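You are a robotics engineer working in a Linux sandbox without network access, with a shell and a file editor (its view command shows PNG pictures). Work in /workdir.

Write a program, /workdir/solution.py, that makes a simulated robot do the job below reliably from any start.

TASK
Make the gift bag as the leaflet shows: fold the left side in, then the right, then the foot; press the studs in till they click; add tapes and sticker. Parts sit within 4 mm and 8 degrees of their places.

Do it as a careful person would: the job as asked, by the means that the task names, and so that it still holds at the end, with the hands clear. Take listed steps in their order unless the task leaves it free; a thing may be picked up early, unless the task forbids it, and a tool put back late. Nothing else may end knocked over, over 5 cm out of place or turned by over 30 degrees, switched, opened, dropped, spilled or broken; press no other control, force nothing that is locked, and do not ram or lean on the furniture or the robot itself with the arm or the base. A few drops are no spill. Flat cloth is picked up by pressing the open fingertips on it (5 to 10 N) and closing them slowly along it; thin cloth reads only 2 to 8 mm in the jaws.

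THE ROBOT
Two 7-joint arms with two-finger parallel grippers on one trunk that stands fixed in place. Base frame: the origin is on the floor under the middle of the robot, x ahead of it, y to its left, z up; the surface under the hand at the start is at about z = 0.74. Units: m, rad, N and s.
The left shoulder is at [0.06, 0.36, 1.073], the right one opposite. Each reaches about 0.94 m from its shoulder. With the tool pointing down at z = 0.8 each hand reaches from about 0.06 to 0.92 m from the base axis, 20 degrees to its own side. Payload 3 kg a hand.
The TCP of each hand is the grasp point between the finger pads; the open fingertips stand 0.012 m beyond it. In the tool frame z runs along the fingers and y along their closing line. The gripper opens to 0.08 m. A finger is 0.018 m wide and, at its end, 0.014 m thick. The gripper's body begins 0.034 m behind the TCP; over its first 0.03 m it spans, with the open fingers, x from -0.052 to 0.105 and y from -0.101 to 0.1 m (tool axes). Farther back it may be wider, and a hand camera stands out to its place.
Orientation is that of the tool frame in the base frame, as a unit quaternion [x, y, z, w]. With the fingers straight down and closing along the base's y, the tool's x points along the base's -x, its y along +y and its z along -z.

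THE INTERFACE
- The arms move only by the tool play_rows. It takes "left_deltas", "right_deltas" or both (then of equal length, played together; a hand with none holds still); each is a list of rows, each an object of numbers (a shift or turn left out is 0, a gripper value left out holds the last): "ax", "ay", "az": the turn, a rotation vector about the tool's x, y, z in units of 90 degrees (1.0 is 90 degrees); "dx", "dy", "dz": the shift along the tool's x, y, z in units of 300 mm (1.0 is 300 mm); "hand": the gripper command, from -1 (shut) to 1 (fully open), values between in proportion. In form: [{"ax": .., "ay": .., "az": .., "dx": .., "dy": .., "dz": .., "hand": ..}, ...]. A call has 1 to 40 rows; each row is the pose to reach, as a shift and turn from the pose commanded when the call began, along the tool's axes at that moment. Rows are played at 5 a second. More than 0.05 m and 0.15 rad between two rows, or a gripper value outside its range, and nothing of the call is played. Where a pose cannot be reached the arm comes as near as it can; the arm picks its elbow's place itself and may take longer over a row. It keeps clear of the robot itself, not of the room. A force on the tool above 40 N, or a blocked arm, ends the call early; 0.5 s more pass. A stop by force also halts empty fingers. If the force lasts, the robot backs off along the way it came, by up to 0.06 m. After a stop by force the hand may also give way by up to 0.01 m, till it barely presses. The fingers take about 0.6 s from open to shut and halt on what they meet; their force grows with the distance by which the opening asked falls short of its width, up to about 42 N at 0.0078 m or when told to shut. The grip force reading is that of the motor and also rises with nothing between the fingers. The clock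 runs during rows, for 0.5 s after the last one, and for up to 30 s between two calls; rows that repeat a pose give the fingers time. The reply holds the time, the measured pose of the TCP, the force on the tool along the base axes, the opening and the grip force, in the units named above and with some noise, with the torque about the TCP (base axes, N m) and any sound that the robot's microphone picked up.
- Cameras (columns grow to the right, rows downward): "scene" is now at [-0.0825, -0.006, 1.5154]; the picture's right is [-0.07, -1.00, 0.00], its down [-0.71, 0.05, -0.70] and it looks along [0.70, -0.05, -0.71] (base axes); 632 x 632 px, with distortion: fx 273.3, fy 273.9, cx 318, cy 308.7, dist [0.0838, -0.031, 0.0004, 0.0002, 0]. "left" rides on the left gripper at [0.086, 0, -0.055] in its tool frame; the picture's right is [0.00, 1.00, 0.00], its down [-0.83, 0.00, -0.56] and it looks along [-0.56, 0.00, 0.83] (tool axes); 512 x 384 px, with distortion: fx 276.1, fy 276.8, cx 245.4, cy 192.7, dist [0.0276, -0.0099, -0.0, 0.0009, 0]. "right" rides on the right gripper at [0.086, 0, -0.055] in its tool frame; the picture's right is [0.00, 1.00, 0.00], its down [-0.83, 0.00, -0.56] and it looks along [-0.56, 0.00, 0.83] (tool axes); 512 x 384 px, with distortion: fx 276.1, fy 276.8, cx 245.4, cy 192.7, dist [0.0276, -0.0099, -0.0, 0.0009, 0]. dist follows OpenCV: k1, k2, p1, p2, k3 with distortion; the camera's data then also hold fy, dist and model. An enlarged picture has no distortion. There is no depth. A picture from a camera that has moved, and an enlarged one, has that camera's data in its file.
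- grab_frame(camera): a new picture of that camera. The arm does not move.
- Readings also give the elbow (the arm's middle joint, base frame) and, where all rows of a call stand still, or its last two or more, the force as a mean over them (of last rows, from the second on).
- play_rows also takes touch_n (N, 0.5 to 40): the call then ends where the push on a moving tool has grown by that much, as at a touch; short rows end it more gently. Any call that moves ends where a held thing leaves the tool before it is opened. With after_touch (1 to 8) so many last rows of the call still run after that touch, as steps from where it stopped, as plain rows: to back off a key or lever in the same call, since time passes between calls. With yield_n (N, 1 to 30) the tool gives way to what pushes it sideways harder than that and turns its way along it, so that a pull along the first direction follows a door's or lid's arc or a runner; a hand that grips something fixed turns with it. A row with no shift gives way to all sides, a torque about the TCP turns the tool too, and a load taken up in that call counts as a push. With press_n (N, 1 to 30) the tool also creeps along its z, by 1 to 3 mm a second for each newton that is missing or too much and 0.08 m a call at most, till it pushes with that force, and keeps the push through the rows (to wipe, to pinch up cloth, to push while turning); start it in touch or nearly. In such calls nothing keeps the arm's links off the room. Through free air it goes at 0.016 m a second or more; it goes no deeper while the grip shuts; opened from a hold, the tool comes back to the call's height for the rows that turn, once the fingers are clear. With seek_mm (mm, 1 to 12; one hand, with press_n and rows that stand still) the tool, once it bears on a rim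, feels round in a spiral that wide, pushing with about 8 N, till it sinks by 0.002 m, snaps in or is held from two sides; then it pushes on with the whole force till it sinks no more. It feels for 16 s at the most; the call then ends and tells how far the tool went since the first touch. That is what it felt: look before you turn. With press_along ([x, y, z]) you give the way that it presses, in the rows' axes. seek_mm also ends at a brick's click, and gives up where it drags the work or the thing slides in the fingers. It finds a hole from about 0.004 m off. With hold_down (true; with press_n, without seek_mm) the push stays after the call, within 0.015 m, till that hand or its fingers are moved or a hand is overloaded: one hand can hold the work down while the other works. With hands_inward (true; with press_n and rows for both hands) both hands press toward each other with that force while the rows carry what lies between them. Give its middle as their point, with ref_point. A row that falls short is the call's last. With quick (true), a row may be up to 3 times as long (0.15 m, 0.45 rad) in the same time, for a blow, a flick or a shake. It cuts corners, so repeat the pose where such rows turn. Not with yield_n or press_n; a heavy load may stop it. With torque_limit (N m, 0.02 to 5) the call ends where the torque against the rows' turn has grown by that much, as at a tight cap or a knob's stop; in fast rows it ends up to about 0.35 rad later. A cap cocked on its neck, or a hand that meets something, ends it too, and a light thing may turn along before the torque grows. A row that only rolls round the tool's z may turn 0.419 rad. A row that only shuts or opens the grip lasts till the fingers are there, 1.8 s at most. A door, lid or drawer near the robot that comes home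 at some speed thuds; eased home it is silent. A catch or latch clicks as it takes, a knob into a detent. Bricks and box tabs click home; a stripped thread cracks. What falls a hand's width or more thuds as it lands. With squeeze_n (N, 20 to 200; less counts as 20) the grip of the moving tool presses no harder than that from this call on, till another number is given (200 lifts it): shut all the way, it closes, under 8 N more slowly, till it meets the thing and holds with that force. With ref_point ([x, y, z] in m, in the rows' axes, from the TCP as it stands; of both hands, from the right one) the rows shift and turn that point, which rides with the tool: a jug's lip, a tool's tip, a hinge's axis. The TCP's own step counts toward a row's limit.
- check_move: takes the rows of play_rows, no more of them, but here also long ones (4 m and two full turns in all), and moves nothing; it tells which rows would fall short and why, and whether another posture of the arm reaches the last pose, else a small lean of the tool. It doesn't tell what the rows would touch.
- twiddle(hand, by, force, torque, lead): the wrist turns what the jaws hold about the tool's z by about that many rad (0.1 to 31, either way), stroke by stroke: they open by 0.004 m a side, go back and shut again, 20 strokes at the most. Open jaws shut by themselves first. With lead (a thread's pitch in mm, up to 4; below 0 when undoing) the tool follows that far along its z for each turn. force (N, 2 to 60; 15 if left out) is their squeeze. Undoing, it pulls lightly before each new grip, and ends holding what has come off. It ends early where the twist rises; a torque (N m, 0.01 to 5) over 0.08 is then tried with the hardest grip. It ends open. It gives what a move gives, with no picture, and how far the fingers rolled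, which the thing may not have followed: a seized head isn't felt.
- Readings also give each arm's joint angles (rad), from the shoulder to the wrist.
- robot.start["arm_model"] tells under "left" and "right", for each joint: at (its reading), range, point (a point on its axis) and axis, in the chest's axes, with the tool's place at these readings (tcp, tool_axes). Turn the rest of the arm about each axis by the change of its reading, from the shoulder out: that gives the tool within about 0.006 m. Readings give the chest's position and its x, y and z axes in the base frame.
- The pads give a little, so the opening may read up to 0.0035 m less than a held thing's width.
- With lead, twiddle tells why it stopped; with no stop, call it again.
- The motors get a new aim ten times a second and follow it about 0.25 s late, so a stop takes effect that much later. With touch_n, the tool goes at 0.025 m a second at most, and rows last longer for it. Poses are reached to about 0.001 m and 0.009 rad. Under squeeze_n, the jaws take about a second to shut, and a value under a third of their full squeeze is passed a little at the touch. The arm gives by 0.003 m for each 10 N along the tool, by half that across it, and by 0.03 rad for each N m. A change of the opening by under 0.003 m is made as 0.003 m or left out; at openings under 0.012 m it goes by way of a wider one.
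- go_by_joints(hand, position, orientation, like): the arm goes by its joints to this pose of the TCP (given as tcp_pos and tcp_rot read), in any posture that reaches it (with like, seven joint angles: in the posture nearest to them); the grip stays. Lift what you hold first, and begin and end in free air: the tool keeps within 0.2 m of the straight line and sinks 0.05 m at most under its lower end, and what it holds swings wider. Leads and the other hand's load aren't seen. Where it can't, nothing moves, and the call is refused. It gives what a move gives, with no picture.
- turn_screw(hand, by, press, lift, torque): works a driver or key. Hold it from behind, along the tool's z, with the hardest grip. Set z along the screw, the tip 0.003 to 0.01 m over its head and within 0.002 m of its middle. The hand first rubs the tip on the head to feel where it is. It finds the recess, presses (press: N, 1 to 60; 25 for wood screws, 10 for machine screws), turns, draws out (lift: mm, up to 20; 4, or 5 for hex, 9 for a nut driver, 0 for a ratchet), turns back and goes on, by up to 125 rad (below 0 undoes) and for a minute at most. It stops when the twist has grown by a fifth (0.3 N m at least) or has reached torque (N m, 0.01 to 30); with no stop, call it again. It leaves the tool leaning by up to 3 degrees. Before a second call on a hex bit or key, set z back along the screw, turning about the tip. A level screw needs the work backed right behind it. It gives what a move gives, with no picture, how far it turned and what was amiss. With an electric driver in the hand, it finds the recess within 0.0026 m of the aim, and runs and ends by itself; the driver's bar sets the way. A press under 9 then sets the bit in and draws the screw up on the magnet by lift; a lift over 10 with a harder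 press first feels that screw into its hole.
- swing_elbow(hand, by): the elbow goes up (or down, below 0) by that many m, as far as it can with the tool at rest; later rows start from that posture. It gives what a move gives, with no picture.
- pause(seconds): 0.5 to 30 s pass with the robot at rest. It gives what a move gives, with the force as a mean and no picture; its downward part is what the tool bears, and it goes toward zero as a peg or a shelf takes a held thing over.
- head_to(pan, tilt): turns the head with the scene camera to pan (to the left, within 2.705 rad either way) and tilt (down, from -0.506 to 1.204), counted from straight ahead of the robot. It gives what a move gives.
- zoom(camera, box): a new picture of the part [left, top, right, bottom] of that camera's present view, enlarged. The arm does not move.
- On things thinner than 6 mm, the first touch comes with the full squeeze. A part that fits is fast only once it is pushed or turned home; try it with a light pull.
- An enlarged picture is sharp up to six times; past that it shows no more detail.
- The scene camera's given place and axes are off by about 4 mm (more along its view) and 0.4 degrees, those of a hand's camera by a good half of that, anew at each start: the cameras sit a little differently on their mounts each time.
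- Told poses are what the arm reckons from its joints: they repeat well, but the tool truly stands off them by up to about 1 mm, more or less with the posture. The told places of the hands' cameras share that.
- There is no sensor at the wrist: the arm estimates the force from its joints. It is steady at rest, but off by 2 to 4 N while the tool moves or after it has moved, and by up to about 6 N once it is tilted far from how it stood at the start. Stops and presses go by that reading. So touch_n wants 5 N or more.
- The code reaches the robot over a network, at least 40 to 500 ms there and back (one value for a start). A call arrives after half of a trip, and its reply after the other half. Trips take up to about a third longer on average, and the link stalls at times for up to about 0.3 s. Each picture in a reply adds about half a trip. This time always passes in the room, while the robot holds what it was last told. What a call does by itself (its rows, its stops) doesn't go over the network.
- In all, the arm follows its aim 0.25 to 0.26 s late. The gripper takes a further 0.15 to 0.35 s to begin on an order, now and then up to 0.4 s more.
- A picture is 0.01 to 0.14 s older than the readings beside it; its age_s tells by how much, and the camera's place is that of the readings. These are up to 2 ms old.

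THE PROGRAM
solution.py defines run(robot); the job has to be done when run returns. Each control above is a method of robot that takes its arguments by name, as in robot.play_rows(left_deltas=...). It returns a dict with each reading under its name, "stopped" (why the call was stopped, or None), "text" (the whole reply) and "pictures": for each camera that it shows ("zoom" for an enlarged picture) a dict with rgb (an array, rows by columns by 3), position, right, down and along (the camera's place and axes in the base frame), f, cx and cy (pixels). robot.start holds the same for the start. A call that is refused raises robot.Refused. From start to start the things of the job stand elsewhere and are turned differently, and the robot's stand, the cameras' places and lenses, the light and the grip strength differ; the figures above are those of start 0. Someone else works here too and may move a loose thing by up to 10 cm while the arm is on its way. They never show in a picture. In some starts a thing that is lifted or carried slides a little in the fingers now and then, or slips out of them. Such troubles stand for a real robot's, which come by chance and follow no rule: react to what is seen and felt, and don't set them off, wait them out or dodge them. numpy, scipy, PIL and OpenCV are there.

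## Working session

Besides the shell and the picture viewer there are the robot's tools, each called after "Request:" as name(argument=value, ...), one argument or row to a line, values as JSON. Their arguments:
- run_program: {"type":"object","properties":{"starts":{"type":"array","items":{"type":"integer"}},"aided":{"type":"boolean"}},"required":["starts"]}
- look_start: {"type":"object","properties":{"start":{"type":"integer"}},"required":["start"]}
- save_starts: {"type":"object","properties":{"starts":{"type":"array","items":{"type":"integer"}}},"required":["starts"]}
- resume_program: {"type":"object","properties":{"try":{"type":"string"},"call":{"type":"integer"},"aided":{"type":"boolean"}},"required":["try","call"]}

Start 0 reads:
clock: 0.0
left_tcp_pos: [0.4887, 0.3057, 1.0452]
left_tcp_rot: [0.0, 1.0, 0.0, 0.0]
left_contact_force: [0.0, 0.0, 0.0]
left_wrist_torque: [0.0, 0.0, 0.0]
left_width: 0.0801
left_finger_force: 0.1
left_joint angles: [0.054, -0.318, 0.07, 2.482, 0.026, 0.977, 0.105]
left_elbow: [0.0391, 0.355, 1.399]
right_tcp_pos: [0.6323, -0.2002, 1.076]
right_tcp_rot: [0.0, 1.0, 0.0, 0.0]
right_contact_force: [0.0, 0.0, 0.0]
right_wrist_torque: [0.0, 0.0, 0.0]
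right_width: 0.0801
right_finger_force: 0.0
right_joint angles: [0.197, 0.136, 0.079, 1.883, -0.01, 1.122, 0.281]
right_elbow: [0.1811, -0.329, 1.3751]
chest position: [0.0, 0.0001, 1.0729]
chest axes: [[1.0, 0.0, 0.0], [0.0, 1.0, 0.0], [0.0, 0.0, 1.0]]
head pan, tilt: [-0.073, 0.794]
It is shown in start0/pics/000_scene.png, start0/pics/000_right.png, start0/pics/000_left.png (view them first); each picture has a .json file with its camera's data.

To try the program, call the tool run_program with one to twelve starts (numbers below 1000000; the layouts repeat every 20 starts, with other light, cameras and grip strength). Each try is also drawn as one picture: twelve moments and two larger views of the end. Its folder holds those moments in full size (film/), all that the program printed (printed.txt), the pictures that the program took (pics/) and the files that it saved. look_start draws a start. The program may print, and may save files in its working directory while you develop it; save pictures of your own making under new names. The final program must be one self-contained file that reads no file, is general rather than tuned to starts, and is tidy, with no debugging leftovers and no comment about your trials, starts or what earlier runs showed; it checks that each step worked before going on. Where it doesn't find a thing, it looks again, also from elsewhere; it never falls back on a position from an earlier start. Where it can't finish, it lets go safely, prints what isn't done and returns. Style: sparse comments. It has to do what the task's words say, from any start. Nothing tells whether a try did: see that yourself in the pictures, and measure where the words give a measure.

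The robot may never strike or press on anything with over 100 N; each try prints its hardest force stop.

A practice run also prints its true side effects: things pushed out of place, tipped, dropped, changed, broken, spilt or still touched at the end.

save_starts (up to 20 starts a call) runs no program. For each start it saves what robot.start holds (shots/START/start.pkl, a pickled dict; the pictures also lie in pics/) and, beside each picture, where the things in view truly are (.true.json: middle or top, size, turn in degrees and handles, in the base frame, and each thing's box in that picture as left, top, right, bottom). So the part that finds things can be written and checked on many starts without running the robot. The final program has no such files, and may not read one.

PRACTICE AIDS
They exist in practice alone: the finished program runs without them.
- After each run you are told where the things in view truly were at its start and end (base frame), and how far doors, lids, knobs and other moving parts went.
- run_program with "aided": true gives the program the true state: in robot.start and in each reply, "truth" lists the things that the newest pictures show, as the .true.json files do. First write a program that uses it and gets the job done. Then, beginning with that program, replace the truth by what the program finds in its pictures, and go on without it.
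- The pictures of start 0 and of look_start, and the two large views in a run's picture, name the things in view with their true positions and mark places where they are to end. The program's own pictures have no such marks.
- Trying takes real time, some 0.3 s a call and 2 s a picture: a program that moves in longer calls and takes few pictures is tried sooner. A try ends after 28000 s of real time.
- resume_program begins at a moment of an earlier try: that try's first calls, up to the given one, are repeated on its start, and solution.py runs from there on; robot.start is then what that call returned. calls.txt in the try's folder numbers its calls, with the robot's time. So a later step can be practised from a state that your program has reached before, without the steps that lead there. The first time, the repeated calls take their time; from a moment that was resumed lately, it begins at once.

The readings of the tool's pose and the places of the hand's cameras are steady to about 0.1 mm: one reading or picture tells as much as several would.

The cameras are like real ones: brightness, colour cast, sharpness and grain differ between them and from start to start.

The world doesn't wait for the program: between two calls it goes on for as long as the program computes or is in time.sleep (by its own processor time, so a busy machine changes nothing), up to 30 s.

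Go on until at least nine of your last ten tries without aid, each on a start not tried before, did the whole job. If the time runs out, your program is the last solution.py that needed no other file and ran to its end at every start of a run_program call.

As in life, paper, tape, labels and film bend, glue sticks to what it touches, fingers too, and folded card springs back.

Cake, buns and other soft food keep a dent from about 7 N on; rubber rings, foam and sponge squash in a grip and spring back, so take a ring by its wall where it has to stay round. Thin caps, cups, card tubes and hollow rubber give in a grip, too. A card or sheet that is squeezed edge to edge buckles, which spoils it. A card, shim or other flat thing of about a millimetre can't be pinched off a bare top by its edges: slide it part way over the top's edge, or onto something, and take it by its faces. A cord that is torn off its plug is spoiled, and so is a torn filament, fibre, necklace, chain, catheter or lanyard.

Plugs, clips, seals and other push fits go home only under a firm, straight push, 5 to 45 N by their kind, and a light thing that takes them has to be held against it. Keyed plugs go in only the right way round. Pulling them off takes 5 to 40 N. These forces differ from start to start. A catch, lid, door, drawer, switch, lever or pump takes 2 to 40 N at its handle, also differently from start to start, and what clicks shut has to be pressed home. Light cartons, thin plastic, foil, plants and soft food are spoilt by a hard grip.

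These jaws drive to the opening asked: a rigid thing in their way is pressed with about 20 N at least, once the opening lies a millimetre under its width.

```bash
cd /workdir; ls -laR . | head -50; for f in start0/pics/*.json; do echo $f; cat $f; echo; done; nproc; free -g
```

```text
.:
total 16
drwxr-xr-x  4 agent agent 4096 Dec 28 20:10 .
drwxr-xr-x 22 root  root  4096 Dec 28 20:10 ..
drwxr-xr-x  2 agent agent 4096 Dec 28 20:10 pics
drwxr-xr-x  3 agent agent 4096 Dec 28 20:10 start0

./pics:
total 8
drwxr-xr-x 2 agent agent 4096 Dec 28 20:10 .
drwxr-xr-x 4 agent agent 4096 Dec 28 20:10 ..

./start0:
total 12
drwxr-xr-x 3 agent agent 4096 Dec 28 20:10 .
drwxr-xr-x 4 agent agent 4096 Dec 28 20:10 ..
drwxr-xr-x 2 agent agent 4096 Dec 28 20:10 pics

./start0/pics:
total 984
drwxr-xr-x 2 agent agent   4096 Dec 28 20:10 .
drwxr-xr-x 3 agent agent   4096 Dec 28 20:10 ..
-rw-r--r-- 1 agent agent    265 Jan  1  1970 000_left.json
-rw-r--r-- 1 agent agent 248405 Jan  1  1970 000_left.png
-rw-r--r-- 1 agent agent    271 Jan  1  1970 000_right.json
-rw-r--r-- 1 agent agent 256405 Jan  1  1970 000_right.png
-rw-r--r-- 1 agent agent    277 Jan  1  1970 000_scene.json
-rw-r--r-- 1 agent agent 477334 Jan  1  1970 000_scene.png
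start0/pics/000_left.json
{"position": [0.4032, 0.3058, 1.1], "right": [-0.0004, 1.0, 0.001], "down": [0.827, -0.0003, 0.5622], "along": [0.5622, 0.001, -0.827], "f": 276.1, "cx": 245.4, "cy": 192.7, "fy": 276.8, "dist": [0.0276, -0.0099, -0.0, 0.0009, 0], "model": "radial", "age_s": 0.045}
start0/pics/000_right.json
{"position": [0.5464, -0.2007, 1.1297], "right": [0.0006, 1.0, 0.0023], "down": [0.8269, -0.0018, 0.5624], "along": [0.5624, 0.0016, -0.8269], "f": 276.1, "cx": 245.4, "cy": 192.7, "fy": 276.8, "dist": [0.0276, -0.0099, -0.0, 0.0009, 0], "model": "radial", "age_s": 0.02}
start0/pics/000_scene.json
{"position": [-0.0825, -0.006, 1.5154], "right": [-0.0736, -0.9973, 0.0], "down": [-0.7119, 0.0525, -0.7003], "along": [0.6984, -0.0515, -0.7138], "f": 273.3, "cx": 318.0, "cy": 308.7, "fy": 273.9, "dist": [0.0838, -0.031, 0.0004, 0.0002, 0], "model": "radial", "age_s": 0.041}
2
               total        used        free      shared  buff/cache   available
Mem:               3           0           3           0           0           3
Swap:              0           0           0
```

View /workdir/start0/pics/000_scene.png

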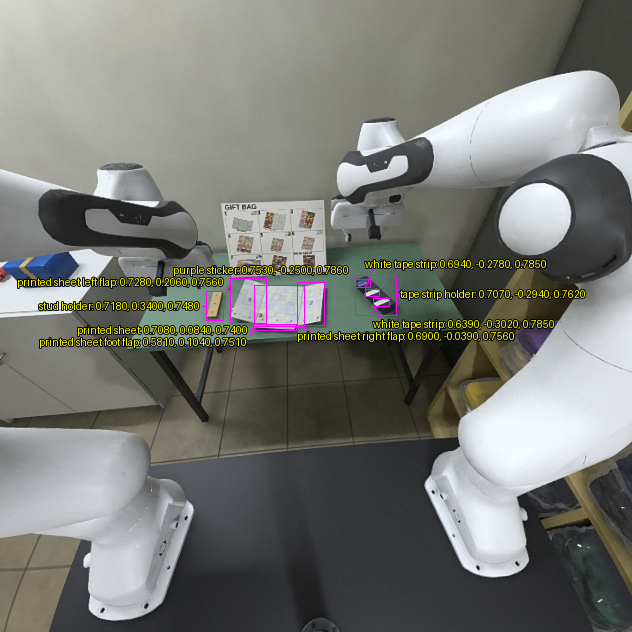

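View /workdir/start0/pics/000_right.png

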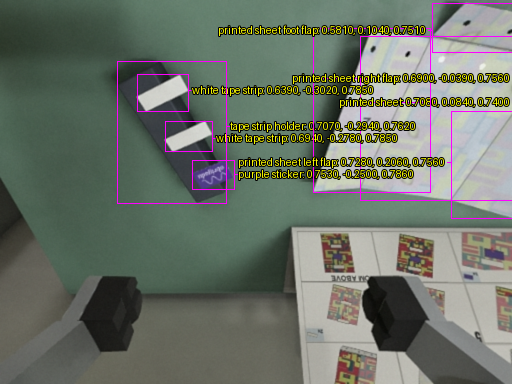

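View /workdir/start0/pics/000_left.png

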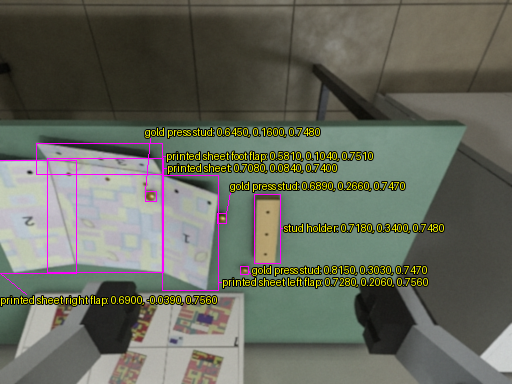

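Request:
save_starts(
  starts=[0,1,2,3,4,5,6,7,8,9,10,11,12,13,14,15,16,17,18,19],
)

```text
shots/0: start.pkl, pics/000_scene.true.json, pics/000_right.true.json, pics/000_left.true.json
shots/1: start.pkl, pics/000_scene.true.json, pics/000_right.true.json, pics/000_left.true.json
shots/2: start.pkl, pics/000_scene.true.json, pics/000_right.true.json, pics/000_left.true.json
shots/3: start.pkl, pics/000_scene.true.json, pics/000_right.true.json, pics/000_left.true.json
shots/4: start.pkl, pics/000_scene.true.json, pics/000_right.true.json, pics/000_left.true.json
shots/5: start.pkl, pics/000_scene.true.json, pics/000_right.true.json, pics/000_left.true.json
shots/6: start.pkl, pics/000_scene.true.json, pics/000_right.true.json, pics/000_left.true.json
shots/7: start.pkl, pics/000_scene.true.json, pics/000_right.true.json, pics/000_left.true.json
shots/8: start.pkl, pics/000_scene.true.json, pics/000_right.true.json, pics/000_left.true.json
shots/9: start.pkl, pics/000_scene.true.json, pics/000_right.true.json, pics/000_left.true.json
shots/10: start.pkl, pics/000_scene.true.json, pics/000_right.true.json, pics/000_left.true.json
shots/11: start.pkl, pics/000_scene.true.json, pics/000_right.true.json, pics/000_left.true.json
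shots/12: start.pkl, pics/000_scene.true.json, pics/000_right.true.json, pics/000_left.true.json
shots/13: start.pkl, pics/000_scene.true.json, pics/000_right.true.json, pics/000_left.true.json
shots/14: start.pkl, pics/000_scene.true.json, pics/000_right.true.json, pics/000_left.true.json
shots/15: start.pkl, pics/000_scene.true.json, pics/000_right.true.json, pics/000_left.true.json
shots/16: start.pkl, pics/000_scene.true.json, pics/000_right.true.json, pics/000_left.true.json
shots/17: start.pkl, pics/000_scene.true.json, pics/000_right.true.json, pics/000_left.true.json
shots/18: start.pkl, pics/000_scene.true.json, pics/000_right.true.json, pics/000_left.true.json
shots/19: start.pkl, pics/000_scene.true.json, pics/000_right.true.json, pics/000_left.true.json
```

Request:
look_start(
  start=1,
)

```text
clock: 0.0
left_tcp_pos: [0.645, 0.1898, 0.9849]
left_tcp_rot: [0.0, 1.0, 0.0, 0.0]
left_contact_force: [0.0, 0.0, 0.0]
left_wrist_torque: [0.0, 0.0, 0.0]
left_width: 0.0801
left_finger_force: 0.0
left_joint angles: [0.202, 0.272, 0.087, 1.939, -0.03, 0.93, 0.304]
left_elbow: [0.219, 0.3199, 1.3549]
right_tcp_pos: [0.5036, -0.3188, 1.0433]
right_tcp_rot: [-0.001, 1.0, -0.001, -0.001]
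right_contact_force: [0.0, 0.0, 0.0]
right_wrist_torque: [0.0, 0.0, 0.0]
right_width: 0.0801
right_finger_force: 0.1
right_joint angles: [0.007, -0.274, 0.084, 2.445, 0.026, 0.972, 0.072]
right_elbow: [0.054, -0.353, 1.399]
chest position: [-0.0, -0.0002, 1.0729]
chest axes: [[1.0, 0.0004, 0.0], [-0.0004, 1.0, 0.0], [0.0, 0.0, 1.0]]
head pan, tilt: [0.033, 1.047]
pictures: runs/002_start1/pics/000_scene.png, runs/002_start1/pics/000_right.png, runs/002_start1/pics/000_left.png
```

```bash
cd /workdir; cat shots/0/pics/000_scene.true.json; echo; cat shots/0/pics/000_left.true.json; echo; python3 -c "
import pickle
d=pickle.load(open('shots/0/start.pkl','rb'))
for k,v in d.items():
    if k=='pictures':
        for c,p in v.items(): print(c,{a:(b if a!='rgb' else b.shape) for a,b in p.items()})
    else: print(k,':',v)
"; python3 -c "import cv2,scipy,numpy;print(cv2.__version__,scipy.__version__,numpy.__version__)"; python3 --version; pip list 2>/dev/null
```

```text
{"time_s": 0.0, "things": [{"name": "printed sheet", "centre": [0.708, 0.084, 0.74], "size": [0.16, 0.22, 0.001], "yaw": -99.0, "tilt": 0, "foot_top_z": [0.74, 0.741], "box": [254, 285, 304, 326]}, {"name": "white tape strip", "centre": [0.639, -0.302, 0.785], "size": [0.06, 0.019, 0.0], "yaw": -66.0, "tilt": 0, "foot_top_z": [0.784, 0.786], "box": [373, 298, 389, 306]}, {"name": "white tape strip", "centre": [0.694, -0.278, 0.785], "size": [0.06, 0.019, 0.0], "yaw": -66.0, "tilt": 0, "foot_top_z": [0.784, 0.786], "box": [365, 289, 379, 296]}, {"name": "purple sticker", "centre": [0.753, -0.25, 0.786], "size": [0.052, 0.03, 0.0], "yaw": -66.0, "tilt": 0, "foot_top_z": [0.785, 0.786], "box": [355, 279, 370, 287]}, {"name": "gold press stud", "centre": [0.689, 0.266, 0.747], "size": [0.014, 0.014, 0.014], "yaw":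 38.0, "tilt": 0, "foot_top_z": [0.74, 0.754]}, {"name": "gold press stud", "centre": [0.815, 0.303, 0.747], "size": [0.014, 0.014, 0.014], "yaw": 67.0, "tilt": 0, "foot_top_z": [0.74, 0.754]}, {"name": "gold press stud", "centre": [0.645, 0.16, 0.748], "size": [0.014, 0.014, 0.014], "yaw": -151.0, "tilt": 0, "foot_top_z": [0.741, 0.755]}, {"name": "tape strip holder", "centre": [0.707, -0.294, 0.762], "size": [0.05, 0.19, 0.045], "yaw": -66.0, "tilt": 0, "foot_top_z": [0.74, 0.785], "box": [355, 275, 396, 315]}, {"name": "printed sheet right flap", "centre": [0.69, -0.039, 0.756], "handles": [[0.684, -0.074, 0.769]], "moves": "turns", "axis": [-0.99, 0.16, 0.0], "pivot": [0.696, 0.005, 0.742], "now": 19.7, "shut_open": [180.0, 0.0], "box": [297, 282, 324, 325]}, {"name": "printed sheet foot flap", "centre": [0.581, 0.104, 0.751], "handles": [[0.575, 0.13, 0.758]], "moves": "turns", "axis": [0.16, 0.99, 0.0], "pivot": [0.599, 0.101, 0.743], "now": 32.0, "shut_open": [180.0, 0.0], "box": [253, 324, 296, 330]}, {"name": "stud holder", "centre": [0.718, 0.34, 0.748], "size": [0.036, 0.14, 0.016], "yaw": -90.0, "tilt": 0, "foot_top_z": [0.74, 0.756], "box": [206, 291, 223, 320]}, {"name": "printed sheet left flap", "centre": [0.728, 0.206, 0.756], "handles": [[0.698, 0.247, 0.769]], "moves": "turns", "axis": [0.99, -0.16, 0.0], "pivot": [0.721, 0.163, 0.741], "now": 19.7, "shut_open": [180.0, 0.0], "box": [230, 278, 266, 323]}]}
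{"time_s": 0.0, "things": [{"name": "printed sheet", "centre": [0.708, 0.084, 0.74], "size": [0.16, 0.22, 0.001], "yaw": -99.0, "tilt": 0, "foot_top_z": [0.74, 0.741], "box": [47, 158, 163, 272]}, {"name": "white tape strip", "centre": [0.639, -0.302, 0.785], "size": [0.06, 0.019, 0.0], "yaw": -66.0, "tilt": 0, "foot_top_z": [0.784, 0.786]}, {"name": "white tape strip", "centre": [0.694, -0.278, 0.785], "size": [0.06, 0.019, 0.0], "yaw": -66.0, "tilt": 0, "foot_top_z": [0.784, 0.786]}, {"name": "purple sticker", "centre": [0.753, -0.25, 0.786], "size": [0.052, 0.03, 0.0], "yaw": -66.0, "tilt": 0, "foot_top_z": [0.785, 0.786]}, {"name": "gold press stud", "centre": [0.689, 0.266, 0.747], "size": [0.014, 0.014, 0.014], "yaw": 38.0, "tilt": 0, "foot_top_z": [0.74, 0.754], "box": [217, 213, 226, 223]}, {"name": "gold press stud", "centre": [0.815, 0.303, 0.747], "size": [0.014, 0.014, 0.014], "yaw": 67.0, "tilt": 0, "foot_top_z": [0.74, 0.754], "box": [240, 266, 248, 274]}, {"name": "gold press stud", "centre": [0.645, 0.16, 0.748], "size": [0.014, 0.014, 0.014], "yaw": -151.0, "tilt": 0, "foot_top_z": [0.741, 0.755], "box": [145, 191, 156, 201]}, {"name": "tape strip holder", "centre": [0.707, -0.294, 0.762], "size": [0.05, 0.19, 0.045], "yaw": -66.0, "tilt": 0, "foot_top_z": [0.74, 0.785]}, {"name": "printed sheet right flap", "centre": [0.69, -0.039, 0.756], "handles": [[0.684, -0.074, 0.769]], "moves": "turns", "axis": [-0.99, 0.16, 0.0], "pivot": [0.696, 0.005, 0.742], "now": 19.7, "shut_open": [180.0, 0.0], "box": [-23, 160, 76, 273]}, {"name": "printed sheet foot flap", "centre": [0.581, 0.104, 0.751], "handles": [[0.575, 0.13, 0.758]], "moves": "turns", "axis": [0.16, 0.99, 0.0], "pivot": [0.599, 0.101, 0.743], "now": 32.0, "shut_open": [180.0, 0.0], "box": [36, 143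, 162, 174]}, {"name": "stud holder", "centre": [0.718, 0.34, 0.748], "size": [0.036, 0.14, 0.016], "yaw": -90.0, "tilt": 0, "foot_top_z": [0.74, 0.756], "box": [254, 194, 280, 263]}, {"name": "printed sheet left flap", "centre": [0.728, 0.206, 0.756], "handles": [[0.698, 0.247, 0.769]], "moves": "turns", "axis": [0.99, -0.16, 0.0], "pivot": [0.721, 0.163, 0.741], "now": 19.7, "shut_open": [180.0, 0.0], "box": [162, 175, 218, 290]}]}
stopped : None
text : clock: 0.0
left_tcp_pos: [0.4887, 0.3057, 1.0452]
left_tcp_rot: [0.0, 1.0, 0.0, 0.0]
left_contact_force: [0.0, 0.0, 0.0]
left_wrist_torque: [0.0, 0.0, 0.0]
left_width: 0.0801
left_finger_force: 0.1
left_joint angles: [0.054, -0.318, 0.07, 2.482, 0.026, 0.977, 0.105]
left_elbow: [0.0391, 0.355, 1.399]
right_tcp_pos: [0.6323, -0.2002, 1.076]
right_tcp_rot: [0.0, 1.0, 0.0, 0.0]
right_contact_force: [0.0, 0.0, 0.0]
right_wrist_torque: [0.0, 0.0, 0.0]
right_width: 0.0801
right_finger_force: 0.0
right_joint angles: [0.197, 0.136, 0.079, 1.883, -0.01, 1.122, 0.281]
right_elbow: [0.1811, -0.329, 1.3751]
chest position: [0.0, 0.0001, 1.0729]
chest axes: [[1.0, 0.0, 0.0], [0.0, 1.0, 0.0], [0.0, 0.0, 1.0]]
head pan, tilt: [-0.073, 0.794]
clock : 0.0
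left_tcp_pos : [0.4887, 0.3057, 1.0452]
left_tcp_rot : [0.0, 1.0, 0.0, 0.0]
left_contact_force : [0.0, 0.0, 0.0]
left_wrist_torque : [0.0, 0.0, 0.0]
left_width : 0.0801
left_finger_force : 0.1
left_joint angles : [0.054, -0.318, 0.07, 2.482, 0.026, 0.977, 0.105]
left_elbow : [0.0391, 0.355, 1.399]
right_tcp_pos : [0.6323, -0.2002, 1.076]
right_tcp_rot : [0.0, 1.0, 0.0, 0.0]
right_contact_force : [0.0, 0.0, 0.0]
right_wrist_torque : [0.0, 0.0, 0.0]
right_width : 0.0801
right_finger_force : 0.0
right_joint angles : [0.197, 0.136, 0.079, 1.883, -0.01, 1.122, 0.281]
right_elbow : [0.1811, -0.329, 1.3751]
chest position : [0.0, 0.0001, 1.0729]
chest axes : [[1.0, 0.0, 0.0], [0.0, 1.0, 0.0], [0.0, 0.0, 1.0]]
head pan, tilt : [-0.073, 0.794]
scene {'position': array([-0.0825, -0.006 ,  1.5154]), 'right': array([-0.0736, -0.9973,  0.    ]), 'down': array([-0.7119,  0.0525, -0.7003]), 'along': array([ 0.6984, -0.0515, -0.7138]), 'f': 273.3, 'cx': 318.0, 'cy': 308.7, 'fy': 273.9, 'dist': array([ 0.0838, -0.031 ,  0.0004,  0.0002,  0.    ]), 'model': 'radial', 'age_s': 0.041, 'rgb': (632, 632, 3)}
right {'position': array([ 0.5464, -0.2007,  1.1297]), 'right': array([6.0e-04, 1.0e+00, 2.3e-03]), 'down': array([ 0.8269, -0.0018,  0.5624]), 'along': array([ 0.5624,  0.0016, -0.8269]), 'f': 276.1, 'cx': 245.4, 'cy': 192.7, 'fy': 276.8, 'dist': array([ 0.0276, -0.0099, -0.    ,  0.0009,  0.    ]), 'model': 'radial', 'age_s': 0.02, 'rgb': (384, 512, 3)}
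left {'position': array([0.4032, 0.3058, 1.1   ]), 'right': array([-4.e-04,  1.e+00,  1.e-03]), 'down': array([ 8.270e-01, -3.000e-04,  5.622e-01]), 'along': array([ 0.5622,  0.001 , -0.827 ]), 'f': 276.1, 'cx': 245.4, 'cy': 192.7, 'fy': 276.8, 'dist': array([ 0.0276, -0.0099, -0.    ,  0.0009,  0.    ]), 'model': 'radial', 'age_s': 0.045, 'rgb': (384, 512, 3)}
arm_model : {'left': {'at': [0.05341, -0.3173, 0.06999, 2.48151, 0.0267, 0.97756, 0.10542], 'range': [[-2.86234, 2.86234], [-1.72788, 1.72788], [-2.86234, 2.86234], [0.10472, 3.03687], [-2.86234, 2.86234], [-0.57596, 3.12414], [-3.64774, 2.07694]], 'point': [[0.06, 0.36, 0.0], [0.06, 0.36, 0.0], [-0.0385, 0.3653, 0.3002], [0.0393, 0.3553, 0.3259], [0.4015, 0.3149, 0.1793], [0.4015, 0.3149, 0.1793], [0.4889, 0.3057, 0.0723]], 'axis': [[0.0, 0.0, -1.0], [0.0533, 0.9986, 0.0], [0.3116, -0.0166, -0.9501], [0.1196, 0.9926, 0.0218], [-0.8242, 0.087, 0.5597], [0.1047, 0.9945, -0.0003], [0.0007, 0.0002, 1.0]], 'slides': [False, False, False, False, False, False, False], 'tcp': [0.4888, 0.3057, -0.0277], 'tool_axes': [[-1.0, -0.0006, 0.0007], [-0.0006, 1.0, -0.0002], [-0.0007, -0.0002, -1.0]]}, 'right': {'at': [0.19687, 0.13579, 0.07906, 1.88338, -0.011, 1.12294, 0.2803], 'range': [[-2.86234, 2.86234], [-1.72788, 1.72788], [-2.86234, 2.86234], [0.10472, 3.03687], [-2.86234, 2.86234], [-0.57596, 3.12414], [-3.64774, 2.07694]], 'point': [[0.06, -0.36, 0.0], [0.06, -0.36, 0.0], [0.102, -0.3516, 0.3131], [0.1806, -0.3293, 0.302], [0.5478, -0.2246, 0.21], [0.5478, -0.2246, 0.21], [0.6323, -0.2002, 0.103]], 'axis': [[0.0, 0.0, 1.0], [-0.1957, 0.9807, 0.0], [0.1328, 0.0265, 0.9908], [-0.2717, 0.9623, 0.0107], [0.8662, 0.2494, -0.4331], [-0.2764, 0.9611, 0.0007], [-0.0003, 0.0007, -1.0]], 'slides': [False, False, False, False, False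, False, False], 'tcp': [0.6323, -0.2001, 0.003], 'tool_axes': [[-1.0, 0.0004, 0.0003], [0.0004, 1.0, 0.0007], [-0.0003, 0.0007, -1.0]]}}
4.12.0 1.16.1 2.3.5
Python 3.13.15
```

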